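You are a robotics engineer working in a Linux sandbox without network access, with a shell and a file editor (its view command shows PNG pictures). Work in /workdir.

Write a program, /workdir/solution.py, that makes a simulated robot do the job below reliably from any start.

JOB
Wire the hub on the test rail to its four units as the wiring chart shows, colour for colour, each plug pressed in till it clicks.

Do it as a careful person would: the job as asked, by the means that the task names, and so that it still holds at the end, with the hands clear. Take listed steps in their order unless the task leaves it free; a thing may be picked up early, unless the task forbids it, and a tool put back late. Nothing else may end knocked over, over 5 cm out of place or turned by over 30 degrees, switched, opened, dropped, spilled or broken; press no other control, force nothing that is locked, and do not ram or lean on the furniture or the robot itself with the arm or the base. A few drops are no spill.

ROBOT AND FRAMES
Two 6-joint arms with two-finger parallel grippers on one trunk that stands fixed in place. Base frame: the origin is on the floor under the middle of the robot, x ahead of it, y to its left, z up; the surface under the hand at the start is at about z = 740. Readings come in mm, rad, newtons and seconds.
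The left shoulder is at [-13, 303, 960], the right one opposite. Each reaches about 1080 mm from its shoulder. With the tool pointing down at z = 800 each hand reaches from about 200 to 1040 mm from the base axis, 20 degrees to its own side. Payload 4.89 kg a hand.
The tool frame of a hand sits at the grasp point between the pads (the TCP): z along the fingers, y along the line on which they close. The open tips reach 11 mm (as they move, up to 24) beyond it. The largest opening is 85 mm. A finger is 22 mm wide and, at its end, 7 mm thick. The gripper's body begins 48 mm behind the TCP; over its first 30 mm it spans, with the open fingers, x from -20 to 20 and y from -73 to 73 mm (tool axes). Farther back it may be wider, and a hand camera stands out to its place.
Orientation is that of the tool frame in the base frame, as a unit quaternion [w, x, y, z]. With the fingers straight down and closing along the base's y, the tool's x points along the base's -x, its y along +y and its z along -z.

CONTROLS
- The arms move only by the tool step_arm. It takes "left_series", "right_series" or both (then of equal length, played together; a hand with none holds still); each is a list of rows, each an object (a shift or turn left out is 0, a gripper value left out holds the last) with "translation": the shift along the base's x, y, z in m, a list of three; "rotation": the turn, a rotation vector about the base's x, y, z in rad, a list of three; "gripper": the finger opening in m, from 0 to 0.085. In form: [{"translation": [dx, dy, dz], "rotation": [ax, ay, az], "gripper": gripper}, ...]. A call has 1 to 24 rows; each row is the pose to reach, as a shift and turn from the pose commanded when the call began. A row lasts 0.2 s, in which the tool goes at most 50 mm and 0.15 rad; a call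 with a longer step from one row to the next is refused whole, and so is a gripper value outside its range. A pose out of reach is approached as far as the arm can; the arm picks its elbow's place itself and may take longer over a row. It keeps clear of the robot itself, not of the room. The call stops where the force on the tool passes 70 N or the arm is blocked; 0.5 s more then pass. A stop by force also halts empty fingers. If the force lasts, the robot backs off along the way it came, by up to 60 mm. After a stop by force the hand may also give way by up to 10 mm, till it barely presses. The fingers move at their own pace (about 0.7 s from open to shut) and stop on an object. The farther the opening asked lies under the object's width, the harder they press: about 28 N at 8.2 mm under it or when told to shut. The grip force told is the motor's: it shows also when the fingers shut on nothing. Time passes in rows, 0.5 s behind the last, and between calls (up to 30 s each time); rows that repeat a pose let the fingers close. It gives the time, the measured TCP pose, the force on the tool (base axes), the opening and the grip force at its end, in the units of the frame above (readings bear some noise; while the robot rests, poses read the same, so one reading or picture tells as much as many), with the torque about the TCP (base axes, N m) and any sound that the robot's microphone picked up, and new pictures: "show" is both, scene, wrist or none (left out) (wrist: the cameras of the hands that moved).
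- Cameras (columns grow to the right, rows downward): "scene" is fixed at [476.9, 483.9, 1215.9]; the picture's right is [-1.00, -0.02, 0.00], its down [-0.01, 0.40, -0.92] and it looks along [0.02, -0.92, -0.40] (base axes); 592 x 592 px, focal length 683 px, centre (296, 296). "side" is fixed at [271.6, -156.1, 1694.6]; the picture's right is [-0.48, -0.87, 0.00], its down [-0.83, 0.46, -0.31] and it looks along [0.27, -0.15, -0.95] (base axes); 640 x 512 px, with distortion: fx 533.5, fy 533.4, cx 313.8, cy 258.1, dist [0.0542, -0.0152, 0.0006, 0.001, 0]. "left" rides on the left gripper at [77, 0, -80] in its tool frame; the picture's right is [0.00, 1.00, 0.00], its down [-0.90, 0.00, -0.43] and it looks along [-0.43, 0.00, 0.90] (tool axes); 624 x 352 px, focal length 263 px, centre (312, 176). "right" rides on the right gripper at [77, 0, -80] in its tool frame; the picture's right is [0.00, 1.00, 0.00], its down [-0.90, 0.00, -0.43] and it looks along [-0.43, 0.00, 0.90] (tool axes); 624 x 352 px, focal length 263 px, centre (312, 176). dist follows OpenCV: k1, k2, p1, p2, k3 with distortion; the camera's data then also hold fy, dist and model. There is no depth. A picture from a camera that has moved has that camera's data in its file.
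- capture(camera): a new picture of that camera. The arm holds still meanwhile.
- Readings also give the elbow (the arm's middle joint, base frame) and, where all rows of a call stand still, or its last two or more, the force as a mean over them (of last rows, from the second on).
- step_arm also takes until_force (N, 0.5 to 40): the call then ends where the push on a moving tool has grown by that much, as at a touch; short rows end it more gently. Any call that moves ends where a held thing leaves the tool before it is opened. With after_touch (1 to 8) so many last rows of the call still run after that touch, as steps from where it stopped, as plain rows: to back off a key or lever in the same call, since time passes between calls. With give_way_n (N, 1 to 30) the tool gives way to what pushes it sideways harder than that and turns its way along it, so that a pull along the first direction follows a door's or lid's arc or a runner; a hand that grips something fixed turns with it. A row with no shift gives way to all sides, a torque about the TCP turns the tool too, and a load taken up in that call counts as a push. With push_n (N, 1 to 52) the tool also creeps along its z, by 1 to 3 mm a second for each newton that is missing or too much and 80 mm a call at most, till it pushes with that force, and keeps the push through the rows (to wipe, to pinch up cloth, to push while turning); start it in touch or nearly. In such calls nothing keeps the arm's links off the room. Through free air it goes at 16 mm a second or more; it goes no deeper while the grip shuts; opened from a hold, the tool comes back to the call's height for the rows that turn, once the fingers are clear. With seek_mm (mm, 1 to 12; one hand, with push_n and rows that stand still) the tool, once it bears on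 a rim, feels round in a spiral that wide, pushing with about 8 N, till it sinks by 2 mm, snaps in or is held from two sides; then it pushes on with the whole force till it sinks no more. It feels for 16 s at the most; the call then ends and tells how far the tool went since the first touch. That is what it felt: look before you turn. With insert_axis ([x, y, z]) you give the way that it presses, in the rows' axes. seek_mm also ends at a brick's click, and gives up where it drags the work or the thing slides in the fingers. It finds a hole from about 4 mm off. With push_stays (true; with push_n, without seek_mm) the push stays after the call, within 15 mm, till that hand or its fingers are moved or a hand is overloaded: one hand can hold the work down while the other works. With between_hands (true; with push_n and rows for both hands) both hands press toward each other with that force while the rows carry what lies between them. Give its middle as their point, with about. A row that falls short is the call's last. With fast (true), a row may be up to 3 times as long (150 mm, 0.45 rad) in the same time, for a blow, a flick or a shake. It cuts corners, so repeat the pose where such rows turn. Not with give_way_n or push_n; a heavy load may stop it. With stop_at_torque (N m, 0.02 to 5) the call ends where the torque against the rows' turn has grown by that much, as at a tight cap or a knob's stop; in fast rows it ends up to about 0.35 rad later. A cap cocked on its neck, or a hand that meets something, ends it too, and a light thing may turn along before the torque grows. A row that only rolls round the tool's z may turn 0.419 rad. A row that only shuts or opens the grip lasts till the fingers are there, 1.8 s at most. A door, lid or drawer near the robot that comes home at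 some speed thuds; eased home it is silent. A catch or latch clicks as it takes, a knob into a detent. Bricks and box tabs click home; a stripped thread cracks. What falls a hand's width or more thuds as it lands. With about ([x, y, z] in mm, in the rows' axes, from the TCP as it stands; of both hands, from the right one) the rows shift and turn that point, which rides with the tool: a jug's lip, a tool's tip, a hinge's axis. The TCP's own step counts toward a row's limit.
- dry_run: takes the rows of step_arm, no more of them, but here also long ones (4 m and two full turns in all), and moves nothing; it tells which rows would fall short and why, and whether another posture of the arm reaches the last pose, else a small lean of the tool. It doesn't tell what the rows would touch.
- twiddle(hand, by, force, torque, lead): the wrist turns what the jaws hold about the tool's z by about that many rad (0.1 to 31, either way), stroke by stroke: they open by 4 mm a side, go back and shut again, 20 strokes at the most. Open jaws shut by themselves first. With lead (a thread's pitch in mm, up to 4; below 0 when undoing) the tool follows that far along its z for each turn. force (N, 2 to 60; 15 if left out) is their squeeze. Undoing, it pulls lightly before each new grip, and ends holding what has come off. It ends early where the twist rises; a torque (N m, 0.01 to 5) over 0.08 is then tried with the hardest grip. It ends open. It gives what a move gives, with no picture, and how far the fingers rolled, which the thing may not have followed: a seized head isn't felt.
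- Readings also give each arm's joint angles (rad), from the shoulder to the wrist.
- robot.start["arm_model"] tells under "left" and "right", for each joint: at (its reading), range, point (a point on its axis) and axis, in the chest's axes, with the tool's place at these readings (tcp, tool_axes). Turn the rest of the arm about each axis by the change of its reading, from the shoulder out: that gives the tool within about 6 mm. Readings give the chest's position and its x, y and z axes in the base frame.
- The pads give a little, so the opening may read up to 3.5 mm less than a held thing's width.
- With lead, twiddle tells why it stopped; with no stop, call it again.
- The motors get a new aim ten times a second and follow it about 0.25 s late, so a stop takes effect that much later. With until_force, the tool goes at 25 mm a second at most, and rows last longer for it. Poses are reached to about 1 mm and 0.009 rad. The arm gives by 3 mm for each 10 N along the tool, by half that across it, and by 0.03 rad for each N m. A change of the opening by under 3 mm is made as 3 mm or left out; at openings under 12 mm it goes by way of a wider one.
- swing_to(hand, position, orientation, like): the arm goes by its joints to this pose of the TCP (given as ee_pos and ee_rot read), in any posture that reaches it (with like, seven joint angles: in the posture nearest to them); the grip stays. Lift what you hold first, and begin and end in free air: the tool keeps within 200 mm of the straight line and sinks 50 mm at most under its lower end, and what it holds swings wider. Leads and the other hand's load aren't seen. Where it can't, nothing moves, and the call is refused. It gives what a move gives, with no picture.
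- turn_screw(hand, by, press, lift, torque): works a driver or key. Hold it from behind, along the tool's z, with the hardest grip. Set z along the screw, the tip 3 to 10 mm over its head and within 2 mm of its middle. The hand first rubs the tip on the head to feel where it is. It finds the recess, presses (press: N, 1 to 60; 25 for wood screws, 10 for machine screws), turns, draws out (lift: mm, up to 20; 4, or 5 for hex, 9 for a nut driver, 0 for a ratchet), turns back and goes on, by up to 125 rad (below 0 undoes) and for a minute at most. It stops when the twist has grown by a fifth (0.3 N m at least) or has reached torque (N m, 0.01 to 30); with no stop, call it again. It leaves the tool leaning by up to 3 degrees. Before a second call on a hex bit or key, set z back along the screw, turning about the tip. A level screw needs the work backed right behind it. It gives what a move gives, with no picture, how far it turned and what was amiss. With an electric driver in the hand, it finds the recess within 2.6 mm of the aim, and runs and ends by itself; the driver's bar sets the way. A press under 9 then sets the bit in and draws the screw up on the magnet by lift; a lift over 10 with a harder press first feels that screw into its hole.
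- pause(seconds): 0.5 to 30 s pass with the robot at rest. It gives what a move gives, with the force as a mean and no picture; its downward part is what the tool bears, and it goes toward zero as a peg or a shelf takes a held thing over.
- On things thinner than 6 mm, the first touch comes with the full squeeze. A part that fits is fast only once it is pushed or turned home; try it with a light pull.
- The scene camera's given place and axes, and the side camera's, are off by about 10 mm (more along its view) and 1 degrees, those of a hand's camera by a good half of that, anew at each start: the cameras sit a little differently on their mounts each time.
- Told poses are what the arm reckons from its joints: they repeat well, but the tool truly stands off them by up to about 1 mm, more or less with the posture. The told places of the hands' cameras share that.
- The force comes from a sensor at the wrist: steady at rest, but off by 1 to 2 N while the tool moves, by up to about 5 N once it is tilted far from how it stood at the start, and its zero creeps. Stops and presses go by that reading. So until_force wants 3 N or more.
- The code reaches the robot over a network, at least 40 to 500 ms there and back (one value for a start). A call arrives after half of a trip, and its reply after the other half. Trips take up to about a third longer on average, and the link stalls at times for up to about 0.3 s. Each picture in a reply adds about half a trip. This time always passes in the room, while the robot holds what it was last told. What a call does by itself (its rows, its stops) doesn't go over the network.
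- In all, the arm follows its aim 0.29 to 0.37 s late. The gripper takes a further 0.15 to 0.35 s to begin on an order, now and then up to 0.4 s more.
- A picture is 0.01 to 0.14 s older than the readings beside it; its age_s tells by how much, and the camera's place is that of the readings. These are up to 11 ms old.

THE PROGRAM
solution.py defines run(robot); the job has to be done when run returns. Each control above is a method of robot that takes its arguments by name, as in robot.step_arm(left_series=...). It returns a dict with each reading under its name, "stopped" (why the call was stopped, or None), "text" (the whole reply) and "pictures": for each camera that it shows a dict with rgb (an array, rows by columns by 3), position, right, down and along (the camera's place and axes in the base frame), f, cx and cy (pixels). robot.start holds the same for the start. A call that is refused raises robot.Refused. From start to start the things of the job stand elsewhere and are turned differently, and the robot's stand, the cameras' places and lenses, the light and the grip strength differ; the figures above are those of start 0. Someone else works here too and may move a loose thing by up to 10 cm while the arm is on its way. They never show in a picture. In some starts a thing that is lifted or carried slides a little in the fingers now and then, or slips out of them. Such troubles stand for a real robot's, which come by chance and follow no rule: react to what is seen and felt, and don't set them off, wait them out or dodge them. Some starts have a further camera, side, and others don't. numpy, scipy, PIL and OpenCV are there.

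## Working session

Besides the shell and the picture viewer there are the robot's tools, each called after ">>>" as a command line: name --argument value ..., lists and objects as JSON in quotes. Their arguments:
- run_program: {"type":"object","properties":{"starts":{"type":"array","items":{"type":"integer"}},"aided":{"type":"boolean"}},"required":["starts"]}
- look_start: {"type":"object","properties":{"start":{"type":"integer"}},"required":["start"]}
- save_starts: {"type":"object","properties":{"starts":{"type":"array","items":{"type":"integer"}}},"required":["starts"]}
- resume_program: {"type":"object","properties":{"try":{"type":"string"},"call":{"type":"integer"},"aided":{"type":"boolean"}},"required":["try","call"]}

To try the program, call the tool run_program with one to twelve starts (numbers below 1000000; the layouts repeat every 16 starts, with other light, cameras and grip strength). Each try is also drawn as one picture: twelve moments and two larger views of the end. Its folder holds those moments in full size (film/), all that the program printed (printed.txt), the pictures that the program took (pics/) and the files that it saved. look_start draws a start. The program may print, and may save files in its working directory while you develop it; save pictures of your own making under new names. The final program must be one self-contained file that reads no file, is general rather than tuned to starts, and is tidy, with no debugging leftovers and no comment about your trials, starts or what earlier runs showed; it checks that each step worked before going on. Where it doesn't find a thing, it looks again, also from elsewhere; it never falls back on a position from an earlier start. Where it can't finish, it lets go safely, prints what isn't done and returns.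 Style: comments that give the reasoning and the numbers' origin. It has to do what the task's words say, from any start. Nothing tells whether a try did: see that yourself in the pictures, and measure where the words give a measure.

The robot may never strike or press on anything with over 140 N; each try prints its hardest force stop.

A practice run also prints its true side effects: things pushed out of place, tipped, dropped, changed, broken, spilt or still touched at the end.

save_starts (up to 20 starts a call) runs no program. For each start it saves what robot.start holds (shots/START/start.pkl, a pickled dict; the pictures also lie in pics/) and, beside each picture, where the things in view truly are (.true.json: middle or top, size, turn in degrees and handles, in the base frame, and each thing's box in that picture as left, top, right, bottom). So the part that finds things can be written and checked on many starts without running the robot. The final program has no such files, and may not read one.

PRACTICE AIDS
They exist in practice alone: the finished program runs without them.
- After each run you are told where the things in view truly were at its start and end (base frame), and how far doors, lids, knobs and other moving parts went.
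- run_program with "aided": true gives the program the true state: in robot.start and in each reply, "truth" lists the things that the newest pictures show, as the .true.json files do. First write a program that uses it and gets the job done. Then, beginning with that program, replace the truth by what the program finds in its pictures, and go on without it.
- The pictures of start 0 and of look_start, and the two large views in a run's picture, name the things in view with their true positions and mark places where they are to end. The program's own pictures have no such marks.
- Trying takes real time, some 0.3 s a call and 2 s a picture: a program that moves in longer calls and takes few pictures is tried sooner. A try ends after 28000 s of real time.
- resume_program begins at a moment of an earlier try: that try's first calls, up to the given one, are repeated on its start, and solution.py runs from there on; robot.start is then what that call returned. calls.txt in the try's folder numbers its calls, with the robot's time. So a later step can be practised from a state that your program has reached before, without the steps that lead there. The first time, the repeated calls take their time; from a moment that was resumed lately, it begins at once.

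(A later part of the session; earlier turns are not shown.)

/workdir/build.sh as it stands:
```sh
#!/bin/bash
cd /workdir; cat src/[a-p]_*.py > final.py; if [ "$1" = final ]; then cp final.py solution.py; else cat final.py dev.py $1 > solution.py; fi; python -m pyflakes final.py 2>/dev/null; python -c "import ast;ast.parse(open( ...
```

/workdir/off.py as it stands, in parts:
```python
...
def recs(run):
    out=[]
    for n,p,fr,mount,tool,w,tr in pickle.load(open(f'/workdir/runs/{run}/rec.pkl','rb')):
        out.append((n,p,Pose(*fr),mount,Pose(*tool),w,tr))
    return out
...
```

```bash
cd /workdir && cut -c1-260 runs/048_start102/log.txt; sed -n 1,200p runs/045_start182/log.txt | grep -v "=press\|=line\|=carry\|spot" | cut -c1-250 | sed -n 38,110p
```

```text
SURVEY call 14 looks 0 t 2041.20 cpu 7 seated 7 LOST 
   [b [<-172.3,-113.9,9.3|96,-2,-65>]]
 >wire 14  blue <-172.3,-113.9,9.3|96,-2,-65> HUB 4 G(0.1 <-171.5,-120.7,25.5|96,0,0> EDGE)
    call 22 t 2063.50 <-171.2,-120.5,25.6|96,1,-0> w 10.00 F [-0.9, -0.5, -0.2]  
  =pick_plug 22 <-6.5,-1.8,16.4|0,-2,62>
 >regrip 22  blue HUB 4 <-6.5,0.0,16.4|0,-2,0> <-170.0,20.0,110.0|75,30,0>
    call L 28 t 2085.70 <-162.3,48.7,128.1|-105,60,0> w 4.40 F [-0.5, 2.0, 4.3]  
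    call 32 t 2098.10 <-174.0,7.4,120.5|75,33,-0> w 15.20 F [-1.9, -0.1, 4.5]  
 <regrip <-6.3,0.0,15.9|0,-2,0>
  =carry 37 True
  =line_up 38 [<-7.2,-0.0,16.2|0,-1,0> <-15.5,-50.9,70.1|0,1,0>]
  =press 48 CLICK -7.4:2 -6.8:3 -6.1:6 -5.8:9 -4.5:10 -3.4:13 -0.6:7 yz [0.4, -0.3] [0.1, -0.0] w 14.80
SURVEY call 59 looks 17 t 2161.80 cpu 2 seated 8  
  
END real 79.29 MB 356 grip [39.20]
  =pick_plug 209 <-6.7,0.0,19.8|0,1,0>
SURVEY call 234 looks 73 t 551.40 cpu 4 seated 4  
   [r [<-174.5,-29.0,5.0|-3,-0,0> <-183.7,21.2,5.0|-4,-0,0>]] [b [<-194.9,54.4,6.9|-10,-10,2> <-200.1,76.9,9.3|26,4,83>]]
 >wire 234  blue <-200.1,76.9,9.3|26,4,83> TELEMETRY G(3.0 <-197.6,89.0,31.8|11,-28,-27> EDGE)
    call 242 t 571.60 <-198.0,88.1,29.4|12,-28,-27> w 10.00 F [0.9, 0.1, -0.9]  
  =pick_plug 242 <-6.0,1.9,23.0|-180,-36,-110>
 >regrip 242  blue TELEMETRY <-6.0,0.0,23.0|0,36,0> <-85.0,-45.0,100.0|-25,-0,0>
    call L 247 t 595.80 <-127.6,-20.7,107.7|1,38,-39> w 6.00 F [-4.1, 1.4, -0.7]  
 >take_over 250  blue TELEMETRY <-85.0,-45.0,165.0|0,-0,0>
 >put_down 260 <-0.0,-140.0,188.5|-0,-20,-0> <-172.4,131.3,94.9|11,-28,-27>
SURVEY call 271 looks 84 t 664.50 cpu 6 seated 4  
   [r [<-158.9,-111.4,5.0|-48,-0,0> <-143.7,-103.2,6.1|-66,8,-2>]] [b [<-131.7,-56.2,20.3|29,-18,-63> <-164.0,-77.8,11.2|34,-21,43>]]
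 >drag 272 G(0.8 <-178.1,-43.4,70.3|84,-15,-0>)
    call 277 t 681.80 <-177.9,-43.2,70.1|84,-15,-0> w 2.80 F [0.6, -0.1, -0.8]  
SURVEY call 290 looks 91 t 715.40 cpu 5 seated 4  
   [r [<-237.8,-39.9,5.0|-48,-0,0> <-204.2,-8.6,5.0|-50,-0,0>]] [b [<-255.9,97.8,12.1|47,-24,-73> <-296.7,62.7,18.8|139,0,85>]]
 >wire 290  red <-204.2,-8.6,5.0|-50,-0,0> RECEIVER G(0.1 <-208.9,-3.0,24.7|-50,2,0>)
    call 299 t 736.70 <-208.3,-2.8,24.5|-49,2,-0> w 14.80 F [0.6, -0.1, -0.6]  
  =pick_plug 299 <-7.0,0.0,19.8|0,-2,0>
SURVEY call 325 looks 100 t 796.60 cpu 4 seated 5  
   [r [<-196.4,49.5,5.0|-101,-0,0>]] [b [<-139.0,236.8,12.6|74,-22,-51> <-149.5,164.7,13.3|37,-24,55>]]
 >drag 326 G(0.7 <-158.8,195.8,65.3|79,-15,0>)
    call 331 t 811.90 <-158.8,196.3,64.9|79,-15,0> w 2.80 F [0.5, 0.4, -1.2]  
SURVEY call 345 looks 107 t 851.30 cpu 4 seated 5  
   [r [<-70.9,86.9,5.0|-39,-0,0>]] [b [<-287.1,-138.3,8.0|28,-5,24> <-290.0,-108.1,9.4|-113,14,89>]]
 >wire 345  red <-70.9,86.9,5.0|-39,-0,0> HUB 2 G(2.2 <-84.7,97.8,26.5|-39,32,-0>)
    call 354 t 871.60 <-83.8,96.9,26.1|-36,32,0> w 15.20 F [0.1, -0.9, -1.0]  
  =pick_plug 354 <-3.0,0.0,26.8|0,-32,0>
    call 355 t 879.80 <-43.9,16.7,75.0|0,32,-0> w 15.20 F [1.1, -0.3, -1.2]  pop
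SURVEY call 393 looks 117 t 951.50 cpu 8 seated 5 LOST 
   [y [<-16.5,86.6,5.0|27,-0,0>]] [b [<-287.0,-138.1,8.6|28,-5,24> <-289.9,-108.0,9.8|-113,14,89>]]
 >free_plug 393  yellow <-16.5,86.6,5.0|27,-0,0>
 <free_plug False
 >free_plug 393  yellow <-16.5,86.6,5.0|27,-0,0>
 <free_plug False
 >lay_anew 393  yellow
    call 401 t 970.50 <-19.1,-18.0,69.8|2,12,0> w 15.20 F [-0.1, -2.8, -1.0]  
  =pick_plug 401 <-8.0,0.0,17.6|0,-12,0>
    call 402 t 973.50 <-32.9,-17.0,69.7|2,12,0> w 15.20 F [0.5, -0.6, -1.2]  pop
 >put_down 402 <-39.3,-17.1,99.5|2,12,-0> <-241.2,180.0,310.5|0,12,0> <-201.2,180.0,40.5|0,12,0>
SURVEY call 424 looks 131 t 1044.40 cpu 11 seated 4 LOST 
   [y [<-96.1,0.7,11.3|-44,-11,-11> <-183.3,178.3,12.2|-0,-32,-27>]] [b [<-287.1,-138.1,8.3|28,-5,23> <-289.9,-108.1,9.8|-113,15,89>]]
 >drag 425 G(0.6 <-228.2,50.6,36.2|-25,-15,0>)
    call 430 t 1062.80 <-228.2,51.0,36.3|-25,-15,0> w 2.80 F [0.7, 0.4, -0.5]  
SURVEY call 443 looks 144 t 1090.90 cpu 5 seated 4  
   [y [<-199.2,1.3,5.0|-38,-0,0> <-233.2,126.6,13.1|-29,-24,-52>]] [b [<-287.1,-138.2,8.4|28,-6,25> <-289.9,-108.1,9.9|-113,15,89>]]
 >wire 443  yellow <-199.2,1.3,5.0|-38,-0,0> HUB 3 G(0.1 <-205.0,5.9,24.7|-38,2,0>)
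    call 452 t 1110.90 <-204.3,5.8,24.5|-36,2,0> w 15.20 F [0.2, -0.4, -0.4]  
  =pick_plug 452 <-6.9,0.0,19.7|0,-2,0>
SURVEY call 477 looks 153 t 1162.50 cpu 5 seated 5  
   [y [<-202.9,70.8,11.9|51,-31,-23>]] [b [<-274.2,-115.1,6.4|-98,-4,2> <-284.3,-133.9,8.7|-16,-6,52>]]
 >wire 477  yellow <-202.9,70.8,11.9|51,-31,-23> AIRSPEED G(0.1 <-206.9,78.1,31.2|52,-29,-23>)
    call 485 t 1182.90 <-207.5,77.4,29.4|52,-29,-23> w 15.20 F [0.5, 0.0, -0.4]  
  =pick_plug 485 <-6.5,0.0,18.1|0,-2,0>
SURVEY call 513 looks 163 t 1239.30 cpu 4 seated 6  
   [b [<-274.3,-115.4,6.1|-99,-4,-0> <-272.7,-110.6,18.3|-93,46,77>]]
 >free_plug 513  blue <-272.7,-110.6,18.3|-93,46,77>
 >drag 514 G(1.6 <-256.9,-60.7,26.3|69,-15,0>)
    call 520 t 1260.30 <-257.3,-60.2,26.7|69,-15,0> w 2.40 F [0.7, -0.6, 0.1]  
SURVEY call 533 looks 170 t 1289.20 cpu 3 seated 6  
   [b [<-283.8,-72.9,5.0|-46,-0,0> <-300.3,-104.3,9.4|15,-2,51>]]
 >free_plug 533  blue <-300.3,-104.3,9.4|15,-2,51>
 >drag 534 G(1.3 <-326.6,-89.5,43.5|37,-15,-0>)
    call 539 t 1305.50 <-326.8,-89.2,43.3|36,-15,0> w 2.40 F [0.3, -0.1, -0.8]  
SURVEY call 552 looks 177 t 1331.40 cpu 4 seated 6  
   [b [<-238.0,-86.0,5.0|-16,-0,0> <-254.4,-104.4,10.1|54,8,69>]]
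 >lay_anew 552  blue
    call 561 t 1351.40 <-262.8,-112.0,27.2|52,10,-6> w 10.00 F [-0.0, -1.1, 0.6]  
  =pick_plug 561 <-7.0,1.9,19.1|-180,4,-106>
 >put_down 561 <-276.4,-116.8,99.5|52,10,-6> <-237.3,182.0,313.6|0,2,-6> <-197.3,182.0,43.6|0,2,-6>
    call 567 t 1387.30 <-197.3,182.7,29.2|0,2,-6> w 10.00 F [-0.2, -0.5, -0.4]  11 : the force on the tool changed by as mu 
SURVEY call 578 looks 185 t 1407.70 cpu 3 seated 6  
   [b [<-153.3,165.7,7.0|-52,-6,-10> <-192.6,180.7,7.1|5,-1,-89>]]
```

```bash
cd /workdir && ./build.sh
```

```text
(no output)
```

>>> run_program --starts '[102,182,198,150,134,278,294,310]' --aided true

```text
start 102: the program ran to its end; ended at 2718 s after 1027 calls; force stops 0; side effects: none; picture: runs/049_start102/film.png
truly, at the start (base frame, mm): red signal lead middle [549.0, -304.0, 744.0]; red lead plug middle [640.0, -308.0, 745.0], turned -110.0 degrees; red lead plug middle [636.0, -357.0, 745.0], turned -111.0 degrees; yellow signal lead middle [497.0, -68.0, 743.0]; yellow lead plug middle [594.0, -61.0, 745.0], turned -100.0 degrees; yellow lead plug middle [585.0, -108.0, 745.0], turned -100.0 degrees; green signal lead middle [455.0, -440.0, 743.0]; green lead plug middle [535.0, -387.0, 745.0], turned -71.0 degrees; green lead plug middle [551.0, -432.0, 745.0], turned -71.0 degrees; blue signal lead middle [532.0, -246.0, 746.0]; blue lead plug middle [623.0, -235.0, 746.0], turned -93.0 degrees; blue lead plug middle [595.0, -187.0, 749.0], turned 172.0 degrees; tail servo middle [587.0, 78.0, 762.0], turned 0.0 degrees; tail servo middle [587.0, 130.0, 762.0], turned 0.0 degrees; servo arm middle [487.0, 181.0, 759.0], turned -90.0 degrees; thumb nut middle [487.0, 235.0, 764.0], turned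 -90.0 degrees
truly, at the end (base frame, mm): red signal lead middle [612.0, -179.0, 808.0]; red lead plug middle [679.0, -253.0, 794.0], turned -92.0 degrees; red lead plug middle [678.0, -67.0, 794.0], turned -78.0 degrees; yellow signal lead middle [608.0, -219.0, 774.0]; yellow lead plug middle [679.0, -286.0, 794.0], turned -93.0 degrees; yellow lead plug middle [679.0, -145.0, 794.0], turned -89.0 degrees; green signal lead middle [617.0, -332.0, 789.0]; green lead plug middle [679.0, -219.0, 794.0], turned -88.0 degrees; green lead plug middle [679.0, -395.0, 794.0], turned -91.0 degrees; blue signal lead middle [604.0, -404.0, 789.0]; blue lead plug middle [679.0, -321.0, 795.0], turned 90.0 degrees; blue lead plug middle [679.0, -474.0, 794.0], turned -92.0 degrees; wiring chart middle [852.0, -311.0, 873.0], turned -93.0 degrees; servo arm middle [487.0, 289.0, 759.0], turned -90.0 degrees; thumb nut middle [487.0, 235.0, 764.0], turned -90.0 degrees; clamp bar middle [487.0, 385.0, 746.0], turned -90.0 degrees

start 182: the program ran to its end; ended at 1319 s after 545 calls; force stops 0; side effects: none; picture: runs/049_start182/film.png
truly, at the start (base frame, mm): red signal lead middle [549.0, -304.0, 744.0]; red lead plug middle [640.0, -308.0, 745.0], turned -110.0 degrees; red lead plug middle [636.0, -357.0, 745.0], turned -111.0 degrees; yellow signal lead middle [497.0, -68.0, 743.0]; yellow lead plug middle [594.0, -61.0, 745.0], turned -100.0 degrees; yellow lead plug middle [585.0, -108.0, 745.0], turned -100.0 degrees; green signal lead middle [455.0, -440.0, 743.0]; green lead plug middle [535.0, -387.0, 745.0], turned -71.0 degrees; green lead plug middle [551.0, -432.0, 745.0], turned -71.0 degrees; blue signal lead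 middle [532.0, -246.0, 746.0]; blue lead plug middle [623.0, -235.0, 746.0], turned -93.0 degrees; blue lead plug middle [595.0, -187.0, 749.0], turned 172.0 degrees; tail servo middle [587.0, 78.0, 762.0], turned 0.0 degrees; tail servo middle [587.0, 130.0, 762.0], turned 0.0 degrees; servo arm middle [487.0, 181.0, 759.0], turned -90.0 degrees; thumb nut middle [487.0, 235.0, 764.0], turned -90.0 degrees
truly, at the end (base frame, mm): red signal lead middle [603.0, -152.0, 772.0]; red lead plug middle [678.0, -252.0, 794.0], turned -94.0 degrees; red lead plug middle [679.0, -65.0, 794.0], turned -88.0 degrees; yellow signal lead middle [605.0, -216.0, 783.0]; yellow lead plug middle [678.0, -286.0, 794.0], turned -94.0 degrees; yellow lead plug middle [679.0, -145.0, 794.0], turned -89.0 degrees; green signal lead middle [595.0, -307.0, 785.0]; green lead plug middle [679.0, -219.0, 794.0], turned -90.0 degrees; green lead plug middle [679.0, -395.0, 794.0], turned -91.0 degrees; blue signal lead middle [605.0, -401.0, 794.0]; blue lead plug middle [679.0, -321.0, 794.0], turned 91.0 degrees; blue lead plug middle [679.0, -475.0, 794.0], turned -90.0 degrees; wiring chart middle [852.0, -311.0, 873.0], turned -93.0 degrees; servo arm middle [487.0, 289.0, 759.0], turned -90.0 degrees; thumb nut middle [487.0, 235.0, 764.0], turned -90.0 degrees; clamp bar middle [487.0, 385.0, 746.0], turned -90.0 degrees

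start 198: the program ran to its end; ended at 2385 s after 998 calls; force stops 0; side effects: none; picture: runs/049_start198/film.png
truly, at the start (base frame, mm): red signal lead middle [549.0, -304.0, 744.0]; red lead plug middle [640.0, -308.0, 745.0], turned -110.0 degrees; red lead plug middle [636.0, -357.0, 745.0], turned -111.0 degrees; yellow signal lead middle [497.0, -68.0, 743.0]; yellow lead plug middle [594.0, -61.0, 745.0], turned -100.0 degrees; yellow lead plug middle [585.0, -108.0, 745.0], turned -100.0 degrees; green signal lead middle [455.0, -440.0, 743.0]; green lead plug middle [535.0, -387.0, 745.0], turned -71.0 degrees; green lead plug middle [551.0, -432.0, 745.0], turned -71.0 degrees; blue signal lead middle [532.0, -246.0, 746.0]; blue lead plug middle [623.0, -235.0, 746.0], turned -93.0 degrees; blue lead plug middle [595.0, -187.0, 749.0], turned 172.0 degrees; tail servo middle [587.0, 78.0, 762.0], turned 0.0 degrees; tail servo middle [587.0, 130.0, 762.0], turned 0.0 degrees; servo arm middle [487.0, 181.0, 759.0], turned -90.0 degrees; thumb nut middle [487.0, 235.0, 764.0], turned -90.0 degrees
truly, at the end (base frame, mm): red signal lead middle [611.0, -172.0, 774.0]; red lead plug middle [679.0, -253.0, 794.0], turned -90.0 degrees; red lead plug middle [679.0, -65.0, 794.0], turned -90.0 degrees; yellow signal lead middle [609.0, -218.0, 773.0]; yellow lead plug middle [679.0, -286.0, 794.0], turned -93.0 degrees; yellow lead plug middle [679.0, -145.0, 794.0], turned -90.0 degrees; green signal lead middle [597.0, -303.0, 774.0]; green lead plug middle [679.0, -220.0, 794.0], turned -87.0 degrees; green lead plug middle [678.0, -394.0, 794.0], turned -95.0 degrees; blue signal lead middle [612.0, -400.0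, 791.0]; blue lead plug middle [679.0, -321.0, 794.0], turned 91.0 degrees; blue lead plug middle [679.0, -475.0, 794.0], turned 90.0 degrees; wiring chart middle [852.0, -311.0, 873.0], turned -93.0 degrees; servo arm middle [487.0, 289.0, 759.0], turned -90.0 degrees; thumb nut middle [487.0, 235.0, 764.0], turned -90.0 degrees; clamp bar middle [487.0, 385.0, 746.0], turned -90.0 degrees

start 150: the program ran to its end; ended at 1269 s after 490 calls; force stops 0; side effects: none; picture: runs/049_start150/film.png
truly, at the start (base frame, mm): red signal lead middle [549.0, -304.0, 744.0]; red lead plug middle [640.0, -308.0, 745.0], turned -110.0 degrees; red lead plug middle [636.0, -357.0, 745.0], turned -111.0 degrees; yellow signal lead middle [497.0, -68.0, 743.0]; yellow lead plug middle [594.0, -61.0, 745.0], turned -100.0 degrees; yellow lead plug middle [585.0, -108.0, 745.0], turned -100.0 degrees; green signal lead middle [455.0, -440.0, 743.0]; green lead plug middle [535.0, -387.0, 745.0], turned -71.0 degrees; green lead plug middle [551.0, -432.0, 745.0], turned -71.0 degrees; blue signal lead middle [532.0, -246.0, 746.0]; blue lead plug middle [623.0, -235.0, 746.0], turned -93.0 degrees; blue lead plug middle [595.0, -187.0, 749.0], turned 172.0 degrees; tail servo middle [587.0, 78.0, 762.0], turned 0.0 degrees; tail servo middle [587.0, 130.0, 762.0], turned 0.0 degrees; servo arm middle [487.0, 181.0, 759.0], turned -90.0 degrees; thumb nut middle [487.0, 235.0, 764.0], turned -90.0 degrees
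truly, at the end (base frame, mm): red signal lead middle [622.0, -151.0, 769.0]; red lead plug middle [679.0, -252.0, 794.0], turned -93.0 degrees; red lead plug middle [679.0, -65.0, 794.0], turned -88.0 degrees; yellow signal lead middle [607.0, -217.0, 780.0]; yellow lead plug middle [679.0, -286.0, 794.0], turned -93.0 degrees; yellow lead plug middle [679.0, -145.0, 794.0], turned -89.0 degrees; green signal lead middle [599.0, -306.0, 775.0]; green lead plug middle [679.0, -219.0, 794.0], turned -89.0 degrees; green lead plug middle [679.0, -395.0, 794.0], turned -90.0 degrees; blue signal lead middle [617.0, -414.0, 775.0]; blue lead plug middle [679.0, -475.0, 794.0], turned 90.0 degrees; blue lead plug middle [679.0, -321.0, 794.0], turned -89.0 degrees; servo arm middle [487.0, 289.0, 759.0], turned -90.0 degrees; thumb nut middle [487.0, 235.0, 764.0], turned -90.0 degrees; clamp bar middle [487.0, 385.0, 746.0], turned -90.0 degrees; peg strip middle [487.0, 235.0, 749.0], turned -90.0 degrees

start 134: the program ran to its end; ended at 1109 s after 468 calls; force stops 0; side effects: none; picture: runs/049_start134/film.png
truly, at the start (base frame, mm): red signal lead middle [549.0, -304.0, 744.0]; red lead plug middle [640.0, -308.0, 745.0], turned -110.0 degrees; red lead plug middle [636.0, -357.0, 745.0], turned -111.0 degrees; yellow signal lead middle [497.0, -68.0, 743.0]; yellow lead plug middle [594.0, -61.0, 745.0], turned -100.0 degrees; yellow lead plug middle [585.0, -108.0, 745.0], turned -100.0 degrees; green signal lead middle [455.0, -440.0, 743.0]; green lead plug middle [535.0, -387.0, 745.0], turned -71.0 degrees; green lead plug middle [551.0, -432.0, 745.0], turned -71.0 degrees; blue signal lead middle [532.0, -246.0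, 746.0]; blue lead plug middle [623.0, -235.0, 746.0], turned -93.0 degrees; blue lead plug middle [595.0, -187.0, 749.0], turned 172.0 degrees; tail servo middle [587.0, 78.0, 762.0], turned 0.0 degrees; tail servo middle [587.0, 130.0, 762.0], turned 0.0 degrees; servo arm middle [487.0, 181.0, 759.0], turned -90.0 degrees; thumb nut middle [487.0, 235.0, 764.0], turned -90.0 degrees
truly, at the end (base frame, mm): red signal lead middle [615.0, -176.0, 786.0]; red lead plug middle [679.0, -252.0, 794.0], turned -92.0 degrees; red lead plug middle [678.0, -66.0, 794.0], turned -82.0 degrees; yellow signal lead middle [610.0, -220.0, 776.0]; yellow lead plug middle [679.0, -287.0, 794.0], turned -91.0 degrees; yellow lead plug middle [679.0, -145.0, 794.0], turned -87.0 degrees; green signal lead middle [597.0, -302.0, 775.0]; green lead plug middle [679.0, -219.0, 794.0], turned -88.0 degrees; green lead plug middle [678.0, -393.0, 794.0], turned -96.0 degrees; blue signal lead middle [622.0, -384.0, 775.0]; blue lead plug middle [679.0, -321.0, 795.0], turned 90.0 degrees; blue lead plug middle [679.0, -475.0, 794.0], turned -89.0 degrees; wiring chart middle [852.0, -311.0, 873.0], turned -93.0 degrees; servo arm middle [487.0, 289.0, 759.0], turned -90.0 degrees; thumb nut middle [487.0, 235.0, 764.0], turned -90.0 degrees; clamp bar middle [487.0, 385.0, 746.0], turned -90.0 degrees

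start 278: the program ran to its end; ended at 1198 s after 456 calls; force stops 0; side effects: none; picture: runs/049_start278/film.png
truly, at the start (base frame, mm): red signal lead middle [549.0, -304.0, 744.0]; red lead plug middle [640.0, -308.0, 745.0], turned -110.0 degrees; red lead plug middle [636.0, -357.0, 745.0], turned -111.0 degrees; yellow signal lead middle [497.0, -68.0, 743.0]; yellow lead plug middle [594.0, -61.0, 745.0], turned -100.0 degrees; yellow lead plug middle [585.0, -108.0, 745.0], turned -100.0 degrees; green signal lead middle [455.0, -440.0, 743.0]; green lead plug middle [535.0, -387.0, 745.0], turned -71.0 degrees; green lead plug middle [551.0, -432.0, 745.0], turned -71.0 degrees; blue signal lead middle [532.0, -246.0, 746.0]; blue lead plug middle [623.0, -235.0, 746.0], turned -93.0 degrees; blue lead plug middle [595.0, -187.0, 749.0], turned 172.0 degrees; tail servo middle [587.0, 78.0, 762.0], turned 0.0 degrees; tail servo middle [587.0, 130.0, 762.0], turned 0.0 degrees; servo arm middle [487.0, 181.0, 759.0], turned -90.0 degrees; thumb nut middle [487.0, 235.0, 764.0], turned -90.0 degrees
truly, at the end (base frame, mm): red signal lead middle [604.0, -156.0, 773.0]; red lead plug middle [679.0, -252.0, 794.0], turned -92.0 degrees; red lead plug middle [678.0, -66.0, 794.0], turned -83.0 degrees; yellow signal lead middle [607.0, -218.0, 779.0]; yellow lead plug middle [679.0, -287.0, 794.0], turned -91.0 degrees; yellow lead plug middle [679.0, -145.0, 794.0], turned -89.0 degrees; green signal lead middle [595.0, -304.0, 783.0]; green lead plug middle [679.0, -219.0, 794.0], turned -89.0 degrees; green lead plug middle [678.0, -394.0, 794.0], turned -95.0 degrees; blue signal lead middle [604.0, -401.0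, 794.0]; blue lead plug middle [678.0, -322.0, 794.0], turned 94.0 degrees; blue lead plug middle [679.0, -474.0, 794.0], turned -94.0 degrees; wiring chart middle [852.0, -311.0, 873.0], turned -93.0 degrees; servo arm middle [487.0, 289.0, 759.0], turned -90.0 degrees; thumb nut middle [487.0, 235.0, 764.0], turned -90.0 degrees; clamp bar middle [487.0, 385.0, 746.0], turned -90.0 degrees

start 294: the program ran to its end; ended at 1249 s after 480 calls; force stops 0; side effects: none; picture: runs/049_start294/film.png
truly, at the start (base frame, mm): red signal lead middle [549.0, -304.0, 744.0]; red lead plug middle [640.0, -308.0, 745.0], turned -110.0 degrees; red lead plug middle [636.0, -357.0, 745.0], turned -111.0 degrees; yellow signal lead middle [497.0, -68.0, 743.0]; yellow lead plug middle [594.0, -61.0, 745.0], turned -100.0 degrees; yellow lead plug middle [585.0, -108.0, 745.0], turned -100.0 degrees; green signal lead middle [455.0, -440.0, 743.0]; green lead plug middle [535.0, -387.0, 745.0], turned -71.0 degrees; green lead plug middle [551.0, -432.0, 745.0], turned -71.0 degrees; blue signal lead middle [532.0, -246.0, 746.0]; blue lead plug middle [623.0, -235.0, 746.0], turned -93.0 degrees; blue lead plug middle [595.0, -187.0, 749.0], turned 172.0 degrees; tail servo middle [587.0, 78.0, 762.0], turned 0.0 degrees; tail servo middle [587.0, 130.0, 762.0], turned 0.0 degrees; servo arm middle [487.0, 181.0, 759.0], turned -90.0 degrees; thumb nut middle [487.0, 235.0, 764.0], turned -90.0 degrees
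truly, at the end (base frame, mm): red signal lead middle [600.0, -162.0, 772.0]; red lead plug middle [678.0, -252.0, 794.0], turned -95.0 degrees; red lead plug middle [677.0, -68.0, 794.0], turned -73.0 degrees; yellow signal lead middle [606.0, -218.0, 782.0]; yellow lead plug middle [679.0, -286.0, 794.0], turned -93.0 degrees; yellow lead plug middle [679.0, -145.0, 794.0], turned -89.0 degrees; green signal lead middle [595.0, -307.0, 783.0]; green lead plug middle [678.0, -220.0, 794.0], turned -86.0 degrees; green lead plug middle [679.0, -394.0, 794.0], turned -93.0 degrees; blue signal lead middle [605.0, -401.0, 797.0]; blue lead plug middle [679.0, -321.0, 794.0], turned 90.0 degrees; blue lead plug middle [679.0, -475.0, 794.0], turned -91.0 degrees; wiring chart middle [852.0, -311.0, 873.0], turned -93.0 degrees; servo arm middle [487.0, 289.0, 759.0], turned -90.0 degrees; thumb nut middle [487.0, 235.0, 764.0], turned -90.0 degrees; clamp bar middle [487.0, 385.0, 746.0], turned -90.0 degrees

start 310: the program ran to its end; ended at 1006 s after 418 calls; force stops 0; side effects: none; picture: runs/049_start310/film.png
truly, at the start (base frame, mm): red signal lead middle [549.0, -304.0, 744.0]; red lead plug middle [640.0, -308.0, 745.0], turned -110.0 degrees; red lead plug middle [636.0, -357.0, 745.0], turned -111.0 degrees; yellow signal lead middle [497.0, -68.0, 743.0]; yellow lead plug middle [594.0, -61.0, 745.0], turned -100.0 degrees; yellow lead plug middle [585.0, -108.0, 745.0], turned -100.0 degrees; green signal lead middle [455.0, -440.0, 743.0]; green lead plug middle [535.0, -387.0, 745.0], turned -71.0 degrees; green lead plug middle [551.0, -432.0, 745.0], turned -71.0 degrees; blue signal lead middle [532.0,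 -246.0, 746.0]; blue lead plug middle [623.0, -235.0, 746.0], turned -93.0 degrees; blue lead plug middle [595.0, -187.0, 749.0], turned 172.0 degrees; tail servo middle [587.0, 78.0, 762.0], turned 0.0 degrees; tail servo middle [587.0, 130.0, 762.0], turned 0.0 degrees; servo arm middle [487.0, 181.0, 759.0], turned -90.0 degrees; thumb nut middle [487.0, 235.0, 764.0], turned -90.0 degrees
truly, at the end (base frame, mm): red signal lead middle [607.0, -155.0, 775.0]; red lead plug middle [679.0, -252.0, 794.0], turned -91.0 degrees; red lead plug middle [679.0, -65.0, 794.0], turned -88.0 degrees; yellow signal lead middle [606.0, -218.0, 782.0]; yellow lead plug middle [679.0, -287.0, 794.0], turned -90.0 degrees; yellow lead plug middle [679.0, -145.0, 794.0], turned -88.0 degrees; green signal lead middle [596.0, -307.0, 780.0]; green lead plug middle [679.0, -219.0, 794.0], turned -90.0 degrees; green lead plug middle [679.0, -395.0, 794.0], turned -90.0 degrees; blue signal lead middle [603.0, -401.0, 798.0]; blue lead plug middle [679.0, -321.0, 794.0], turned 90.0 degrees; blue lead plug middle [679.0, -474.0, 794.0], turned -93.0 degrees; wiring chart middle [852.0, -311.0, 873.0], turned -93.0 degrees; servo arm middle [487.0, 289.0, 759.0], turned -90.0 degrees; thumb nut middle [487.0, 235.0, 764.0], turned -90.0 degrees; clamp bar middle [487.0, 385.0, 746.0], turned -90.0 degrees
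```

```bash
cd /workdir && rm -rf keep/src_049 && cp -r src keep/src_049 && cp final.py keep/final_049.py; python sm.py 049 | cut -c1-1000; grep -h "call L\|<regrip" runs/049*/log.txt | cut -c1-120
```

```text
049_start102 d d d d y>AIRx! y>H3! r>H2xxxxxxx r>H2! r>REC! g>H1! g>COM!19 free:b free:b Eb>TEL regrip[carry] d d b>H4!22 free:b POP LOST free:b free:b b>TEL[carry] b>TEL[carry] free:b Eb>TEL regrip[carry] free:b lay_anew POP LOST r>H2(3.1)! d Eb>TEL regrip SHORT Eb>TEL regrip SHORT free:b Eb>TEL regrip SHORT d b>TEL(2.7)! Eb>H4 regrip! 1580
049_start134 d d d d y>AIR! y>H3! g>H1! g>COM! r>H2!18 d r>REC! free:b free:b Eb>TEL(3.1) regrip! free:b Eb>H4 regrip! 708.
049_start150 d d d d r>H2! d r>REC! d g>H1[line] y>AIR(3.2)! y>H3! free:g g>H1! g>COM! free:b free:b b>H4! b>TEL! 768.
049_start182 d d d d r>H2! d r>REC! d g>H1[line] y>AIR! y>H3! g>H1[line] free:g g>H1! g>COM!19 free:b free:b Eb>TEL regrip! b>H4! 827.
049_start198 d d d d y>AIR! y>H3! g>H1! g>COM! Eb>TEL(2.6) regrip!19 b>H4! r>REC! free:r POP POP LOST r>H2! g>H1x! free:b Eb>TEL regrip SHORT Eb>TEL regrip SHORT free:b Eb>TEL regrip SHORT Eb>TEL regrip SHORT free:b Eb>TEL regrip SHORT Eb>TEL regrip SHORT free:b Eb>TEL regrip SHORT Eb>TEL regrip SHORT free:b Eb>TEL regrip SHORT Eb>TEL regrip SHORT lay_anew POP LOST Eb>TEL regripxxxxxx[line] Eb>TEL regrip! b>H4! 1281
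049_start278 d d d d y>AIR! y>H3!19 r>H2! d free:r free:r r>REC(4.0)! d g>H1! g>COM! Eb>TEL regrip! b>H4! 730.
049_start294 d d d d r>H2! d free:r free:r r>REC! d y>AIR! y>H3! g>H1! g>COM! free:b Eb>TEL regrip! b>H4! 779.
049_start310 d d d d r>H2! d r>REC! d g>H1! g>COM! y>AIR! y>H3! Eb>TEL regrip! b>H4! 652.
    call L 463 t 1170.30 <-162.5,48.1,126.5|-105,60,-0> w 4.40 F [-0.5, 1.8, 4.5]  
 <regrip <-7.2,0.4,23.6|0,-2,-12>
    call L 715 t 1865.10 <-162.4,106.6,126.8|-105,60,-0> w 4.40 F [-1.3, 2.3, 4.4]  
 <regrip <-6.2,0.4,23.7|-0,-2,-12>
    call L 997 t 2646.60 <-162.2,47.9,126.0|-105,60,0> w 4.40 F [0.1, 2.0, 4.5]  
 <regrip <-6.6,0.0,16.0|0,-2,0>
    call L 373 t 891.40 <-162.3,48.8,126.0|-105,60,-0> w 4.40 F [-2.7, 0.2, -1.5]  
 <regrip <-6.5,0.4,23.9|0,-2,-13>
    call L 437 t 1044.90 <-161.4,48.1,127.1|-105,60,0> w 4.40 F [-1.0, 0.4, -2.2]  
 <regrip <-6.8,0.0,15.8|0,-2,0>
    call L 480 t 1173.50 <-161.7,48.1,126.9|-106,60,1> w 4.40 F [-3.2, 1.7, 0.2]  
 <regrip <-6.5,0.4,23.8|-0,-2,-13>
    call L 242 t 604.50 <-161.3,48.8,126.4|-106,60,0> w 4.30 F [1.5, 0.3, 5.0]  
 <regrip <-6.5,0.4,23.5|0,-2,-12>
    call L 828 t 2007.80 <-162.7,47.1,127.6|-105,60,-0> w 4.30 F [3.1, -0.4, 4.6]  
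 <regrip <-6.9,0.4,24.4|-0,-2,-12>
    call L 932 t 2237.40 <-162.5,47.4,127.0|-105,60,1> w 4.30 F [1.8, 1.0, 4.6]  
 <regrip <-6.7,0.4,23.5|0,-2,-12>
    call L 393 t 1042.60 <-162.9,48.2,126.2|-105,60,0> w 4.30 F [1.1, 3.5, 3.6]  
 <regrip <-6.6,0.4,23.8|0,-2,-13>
    call L 415 t 1093.10 <-162.7,48.2,126.8|-105,60,-0> w 4.50 F [2.2, 0.7, 0.3]  
 <regrip <-6.7,0.4,23.5|0,-2,-12>
    call L 354 t 860.50 <-162.3,48.1,127.6|-105,60,-0> w 4.50 F [1.0, 0.1, 2.3]  
 <regrip <-6.2,0.4,23.5|0,-2,-12>
```

```bash
cd /workdir && grep -h -B4 -A3 "SHORT" runs/049_start198/log.txt | cut -c1-220 | head -24; echo; grep -h -B2 -A1 "SHORT" runs/049_start102/log.txt | cut -c1-220 | head -8; echo; sed -n '/>regrip 45/,$p' runs/049_start102/log.txt | cut -c1-220 | head -60
```

```text
 >wire 471  blue <-230.4,-105.8,9.2|-141,10,-90> TELEMETRY G(0.1 <-222.4,-99.3,26.1|-141,12,-0> EDGE)
    call 480 t 1134.40 <-222.6,-98.0,25.4|-141,12,0> w 10.00 F [0.3, -0.1, 0.6]  
  =pick_plug 480 <-6.5,-2.0,18.0|180,2,93>
 >regrip 480  blue TELEMETRY <-6.5,0.0,18.0|0,-2,0> <-170.0,79.0,110.0|75,30,0>
    call 481 t 1140.50 <-208.1,-49.5,108.1|177,17,-7> w 10.00 F [-1.0, -1.0, -0.2] SHORT 
 >put_down 481 <-208.1,-49.5,108.1|177,17,-7> <-210.4,-89.5,99.5|-141,12,-0>
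SURVEY call 495 looks 152 t 1173.80 cpu 2 seated 7  
   [b [<-219.6,-98.7,9.2|-138,7,-88>]]
 >wire 495  blue <-219.6,-98.7,9.2|-138,7,-88> TELEMETRY G(0.1 <-212.6,-92.5,25.7|-138,9,0> EDGE)
    call 504 t 1194.90 <-211.9,-90.9,25.1|-138,9,-0> w 10.00 F [-0.2, 0.1, 0.7]  
  =pick_plug 504 <-6.9,-2.0,17.3|180,1,94>
 >regrip 504  blue TELEMETRY <-6.9,0.0,17.3|0,-1,0> <-170.0,79.0,110.0|75,30,0>
    call 505 t 1200.80 <-199.5,-42.6,107.7|177,15,-8> w 10.00 F [-0.9, -1.1, -0.3] SHORT 
 >put_down 505 <-199.5,-42.6,107.7|177,15,-8> <-204.2,-85.1,99.7|-138,9,0>
SURVEY call 519 looks 160 t 1234.20 cpu 2 seated 7  
   [b [<-215.1,-96.3,8.9|-137,6,89>]]
--
 >wire 539  blue <-209.2,-122.6,9.4|-128,7,-90> TELEMETRY G(0.1 <-203.4,-115.2,25.7|-128,9,0> EDGE)
    call 548 t 1297.90 <-203.0,-113.9,25.3|-128,9,-0> w 10.00 F [-0.3, -0.5, 0.7]  
  =pick_plug 548 <-6.6,-2.0,17.3|180,2,93>
 >regrip 548  blue TELEMETRY <-6.6,0.0,17.3|0,-2,0> <-170.0,79.0,110.0|75,30,0>
    call 549 t 1304.50 <-191.7,-48.1,108.9|176,17,-10> w 10.00 F [-1.5, -0.5, -0.6] SHORT 
 >put_down 549 <-191.7,-48.1,108.9|176,17,-10> <-196.1,-105.9,99.7|-128,9,0>
SURVEY call 563 looks 175 t 1338.20 cpu 2 seated 7  

  =pick_plug 848 <-6.6,1.8,18.3|0,-2,-65>
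 >regrip 848  blue TELEMETRY <-6.6,0.0,18.3|0,-2,0> <-170.0,20.0,110.0|75,30,0>
    call 849 t 2240.10 <-258.8,10.2,111.1|167,5,-32> w 10.00 F [0.1, -0.8, 3.4] SHORT 
 >put_down 849 <-258.8,10.2,111.1|167,5,-32> <-306.0,-21.6,97.0|-149,-17,-24>
--
  =pick_plug 871 <-7.7,1.8,18.0|0,-12,-66>
 >regrip 871  blue TELEMETRY <-7.7,0.0,18.0|0,-12,0> <-170.0,20.0,110.0|75,30,0>
    call 872 t 2307.10 <-249.4,-14.1,110.5|164,18,-32> w 10.00 F [-0.0, -0.3, 4.0] SHORT 

 >regrip 457  blue TELEMETRY <-6.8,0.0,24.2|0,-4,0> <-170.0,20.0,110.0|75,30,0>
    call L 463 t 1170.30 <-162.5,48.1,126.5|-105,60,-0> w 4.40 F [-0.5, 1.8, 4.5]  
    call 467 t 1180.80 <-180.2,4.3,125.3|76,32,-16> w 15.90 F [4.5, -2.6, 2.9]  
 <regrip <-7.2,0.4,23.6|0,-2,-12>
    call 471 t 1198.10 <-179.7,-189.4,99.9|4,3,-12> w 15.60 F [0.5, 0.9, -1.0]  22 : the force on the tool changed by as mu 
  =carry 471 False
 >put_down 471 <-179.7,-189.4,99.9|4,3,-12> <-258.9,164.3,97.3|105,13,-24>
    call 475 t 1221.10 <-259.5,164.8,35.5|105,13,-24> w 15.60 F [2.9, -1.9, 4.2]  11 : the force on the tool changed by as mu 
SURVEY call 486 looks 130 t 1247.00 cpu 3 seated 6  
   [b [<-238.8,178.2,14.4|72,2,-7> <-126.7,-32.3,10.2|-103,-30,7>]]
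 >drag 487 G(0.7 <-131.2,107.4,69.1|-32,-15,-0>)
    call 492 t 1261.90 <-131.2,106.8,68.5|-32,-15,-0> w 2.40 F [-0.9, 0.5, 1.1]  
SURVEY call 505 looks 137 t 1292.30 cpu 4 seated 6  
   [b [<-94.8,5.1,23.9|-63,-25,31> <-298.6,129.4,7.5|-130,12,11>]]
 >drag 506 G(0.6 <-198.1,72.9,74.2|25,-15,0>)
    call 511 t 1307.40 <-197.9,73.1,73.1|25,-15,-0> w 2.80 F [-2.0, 0.6, -0.5]  
SURVEY call 524 looks 144 t 1337.00 cpu 4 seated 6  
   [b [<-93.4,8.2,24.3|-62,-25,17> <-288.5,126.9,7.0|-136,11,8>]]
 >wire 524  blue <-288.5,126.9,7.0|-136,11,8> HUB 4 G(0.5 <-282.2,137.2,28.3|-136,13,8>)
    call 533 t 1361.10 <-282.9,137.2,27.2|-137,13,8> w 15.20 F [-1.7, 0.3, -1.3]  
  =pick_plug 533 <-6.8,0.0,22.4|0,-1,0>
  =carry 536 True
  =line_up 537 [<-7.2,-0.2,22.8|0,-1,0> <-15.7,-50.8,77.0|0,1,0>]
  =press 551 CLICK -6.6:2 -5.7:5 -5.5:7 -4.2:10 -3.8:12 -3.0:15 -2.8:16 -1.4:20 -0.9:22 0.8:21 yz [0.1, 0.4] [-0.9, 0.1] w 14.80
SURVEY call 562 looks 153 t 1436.70 cpu 3 seated 7  
   [b [<-102.7,-4.5,13.7|-84,-30,20>]]
 >free_plug 562  blue <-102.7,-4.5,13.7|-84,-30,20>
 >drag 563 G(2.6 <-108.8,40.0,59.4|-79,15,-0>)
    call 568 t 1454.20 <-108.9,40.3,59.6|-79,15,-0> w 3.20 F [-1.2, -0.0, -1.1]  
    call 569 t 1456.30 <-122.3,43.5,65.8|-72,15,-0> w 3.20 F [-1.1, -0.4, -1.1]  4 : the force on the tool changed by as muc pop
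SURVEY call 586 looks 160 t 1499.30 cpu 9 seated 6 LOST 
   [r [<-19.1,46.1,11.0|5,-23,-49>]] [b [<-105.4,-7.2,11.2|-81,-26,74>]]
 >free_plug 586  blue <-105.4,-7.2,11.2|-81,-26,74>
 >drag 587 G(2.3 <-115.2,35.3,60.6|-70,15,0>)
    call 592 t 1519.90 <-114.9,34.9,60.1|-70,15,0> w 2.40 F [-0.7, -0.4, -1.5]  
SURVEY call 605 looks 173 t 1550.50 cpu 4 seated 6  
   [r [<-9.2,201.7,54.0|11,-4,-5>]] [b [<-84.9,27.1,8.5|-17,-3,68>]]
 >free_plug 605  blue <-84.9,27.1,8.5|-17,-3,68>
 >drag 606 G(2.8 <-143.9,54.0,43.3|60,-15,0>)
    call 611 t 1568.60 <-143.6,53.5,42.9|61,-15,1> w 2.40 F [-2.4, 0.3, -1.2]  
SURVEY call 630 looks 180 t 1618.40 cpu 9 seated 6  
   [r [<-76.3,34.7,7.3|-21,1,-79>]] [b [<-136.7,-6.8,8.7|-35,0,36>]]
 >wire 630  blue <-136.7,-6.8,8.7|-35,0,36> TELEMETRY G(2.1 <-147.6,-9.3,30.6|-36,2,21>)
    call 638 t 1639.70 <-147.3,-9.1,30.2|-36,2,21> w 15.60 F [1.5, -1.6, 1.8]  
  =pick_plug 638 <-6.5,0.5,23.2|0,-1,-14>
    call 639 t 1649.30 <-73.0,-132.8,97.5|-4,2,-9> w 15.60 F [-1.1, 0.8, -1.6]  23 : the force on the tool changed by as mu 
  =carry 639 False
 >put_down 639 <-73.0,-132.5,99.7|-4,2,-9> <-164.6,-28.3,98.5|-36,2,21>
SURVEY call 653 looks 194 t 1687.20 cpu 3 seated 6  
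   [r [<-91.7,24.3,17.0|-61,10,41>]] [b [<-149.2,-30.8,8.5|-38,-0,40>]]
 >wire 653  blue <-149.2,-30.8,8.5|-38,-0,40> TELEMETRY G(2.1 <-160.9,-34.0,30.1|-38,2,24>)
    call 661 t 1707.20 <-160.6,-33.9,28.2|-39,2,24> w 15.90 F [1.5, -1.7, 4.4]  
  =pick_plug 661 <-6.3,0.5,22.1|0,-0,-14>
    call 662 t 1717.40 <-66.7,-156.7,97.8|0,-0,-14> w 15.90 F [-2.0, 0.4, -1.8]  24 : the force on the tool changed by as mu 
  =carry 662 False
 >put_down 662 <-66.7,-156.4,99.3|0,-0,-14> <-181.6,-56.5,97.9|-38,2,24>
SURVEY call 682 looks 202 t 1773.00 cpu 8 seated 6  
   [r [<-80.2,25.8,8.9|-53,2,-87>]] [b [<-164.8,-54.6,8.6|-43,-0,39>]]
 >free_plug 682  blue <-164.8,-54.6,8.6|-43,-0,39>
 >drag 683 G(0.8 <-189.4,-23.8,26.3|-67,-15,0>)
```

```bash
cd /workdir && grep -h -B6 -A2 "None None" runs/049_start182/log.txt runs/049_start150/log.txt runs/049_start198/log.txt| cut -c1-220; grep -c "None None" runs/0[2-4]*/log.txt | grep -v ":0" | tr '\n' ' '
```

```text
SURVEY call 204 looks 68 t 514.50 cpu 7 seated 2  
   [y [<-174.3,169.3,5.0|-2,-0,0> <-174.9,218.5,5.0|-1,-0,0>]] [g [<-181.7,-114.1,5.0|-13,-0,0> <-182.9,-157.7,5.0|-13,-0,0>]] [b [<-169.2,128.8,5.0|4,-0,0> <-173.3,97.4,9.3|10,5,75>]]
 >wire 204  green <-181.7,-114.1,5.0|-13,-0,0> HUB 1 G(0.1 <-188.8,-112.4,24.7|-13,2,0>)
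    call 213 t 537.30 <-188.4,-113.0,24.2|-13,2,-0> w 15.20 F [-0.1, -0.0, 0.0]  
  =pick_plug 213 <-6.9,0.0,19.4|0,-2,0>
  =carry 215 True
  =line_up 216 [None None]
 >put_down 216 <-35.2,51.0,100.0|0,2,0> <-191.4,-111.8,100.0|-13,2,0>
    call 220 t 575.10 <-190.2,-111.9,33.3|-13,2,0> w 14.80 F [1.0, -1.6, 2.9]  8 : the force on the tool changed by as muc 
--
   [g [<-180.6,-139.3,5.0|-11,-0,0> <-180.2,-111.2,5.8|-17,6,-3>]] [b [<-163.4,127.5,5.0|3,-0,0> <-164.9,103.4,9.4|11,5,74>]]
 >wire 304  green <-180.2,-111.2,5.8|-17,6,-3> HUB 1 G(1.9 <-192.7,-106.3,27.3|-16,18,-3>)
    call 313 t 789.20 <-192.0,-106.1,26.8|-16,18,-3> w 15.20 F [0.1, -0.7, -1.0]  
  =pick_plug 313 <-5.9,0.0,24.8|0,-18,0>
  =carry 315 True
    spot None
  =line_up 320 [None None]
 >put_down 320 <-60.2,50.0,95.5|0,36,0> <-213.3,-96.2,98.9|-16,18,-3>
SURVEY call 335 looks 112 t 854.40 cpu 4 seated 4  
--
SURVEY call 206 looks 74 t 567.40 cpu 7 seated 2  
   [y [<-172.8,185.0,5.0|3,-0,0> <-176.3,221.5,5.0|-2,-0,0>]] [g [<-179.6,-113.6,5.0|-15,-0,0> <-185.9,-164.5,5.0|-16,-0,0>]] [b [<-178.0,141.7,5.7|-3,-4,-10> <-175.6,159.1,9.0|6,-1,59>]]
 >wire 206  green <-179.6,-113.6,5.0|-15,-0,0> HUB 1 G(0.1 <-186.7,-111.7,24.7|-15,2,0>)
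    call 215 t 591.60 <-186.7,-111.6,23.8|-14,2,-0> w 15.00 F [0.5, 0.4, 0.5]  
  =pick_plug 215 <-6.8,0.0,19.0|0,-2,0>
  =carry 217 True
  =line_up 218 [None None]
 >put_down 218 <-35.3,51.0,100.0|0,2,0> <-189.2,-111.0,100.0|-15,2,0>
    call 222 t 629.90 <-188.4,-111.3,34.9|-15,2,-0> w 15.00 F [0.5, 0.1, 1.0]  7 : the force on the tool changed by as muc 
--
  =press 880 miss -6.2:6 -6.1:11 -6.0:14 yz [-0.3, 1.3] [0.5, 1.5] w 15.10
    spot [0.0, 0.2, 1.1]
  =line_up 882 [<-7.2,0.4,23.5|0,-7,-12> <-17.9,-200.5,76.8|1,7,-12>]
  =press 890 miss -6.6:6 -6.5:10 -6.4:13 yz [-0.1, 0.9] [-0.6, 2.6] w 15.10
  =line_up 892 [<-7.0,0.5,23.5|-0,-8,-12> <-18.1,-200.6,76.5|2,8,-12>]
  =press 901 miss -6.0:4 -5.6:7 -5.5:10 -5.5:17 yz [-0.8, 0.6] [-0.9, 2.2] w 15.10
  =line_up 903 [None None]
 >put_down 903 <-40.2,-194.5,99.2|2,8,-12> <-225.1,89.2,98.6|-15,-20,0>
    call 907 t 2178.40 <-225.6,88.8,34.1|-16,-20,0> w 15.10 F [-1.3, -0.1, 0.3]  9 : the force on the tool changed by as muc 
runs/020_start5/log.txt:2 runs/022_start10/log.txt:1 runs/022_start7/log.txt:2 runs/022_start8/log.txt:1 runs/024_start8/log.txt:2 runs/026_start36/log.txt:1 runs/028_start55/log.txt:1 runs/037_start150/log.txt:2 runs/039_start150/log.txt:1 runs/042_start198/log.txt:1 runs/042_start6/log.txt:3 runs/043_start166/log.txt:1 runs/044_start102/log.txt:2 runs/044_start150/log.txt:2 runs/045_start198/log.txt:1 runs/049_start150/log.txt:1 runs/049_start182/log.txt:2 runs/049_start198/log.txt:1 
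```

```bash
cd /workdir && cat > t65.py <<'E'
exec(open('off.py').read())
import sys
ims=[]
for a in sys.argv[1:]:
    run,call=a.split(':'); R=recs(run)
    r=[r for r in R if r[0]==int(call)][0]
    im=cv2.imdecode(r[1]['rgb'],1)[...,::-1]
    ims.append(cv2.resize(im[60:300,212:412],None,fx=2.5,fy=2.5,interpolation=cv2.INTER_CUBIC))
cv2.imwrite('v/a.png',np.hstack(ims))
E
python t65.py 049_start182:216 049_start150:218 049_start182:320; sed -n '/^def boot_seen/,/^$/p' src/*.py
```

```text
def boot_seen(look, colour, plug):
    """How much of the lead's colour one look shows where this plug's boot should be."""
    spots = plug.to_world([(-12, -3, 1), (-12, 3, 1), (-12, 0, 1), (-17, 0, 0)])
    return float(sample(tint_maps(look.light)[colour], look.project(spots)).mean())
```

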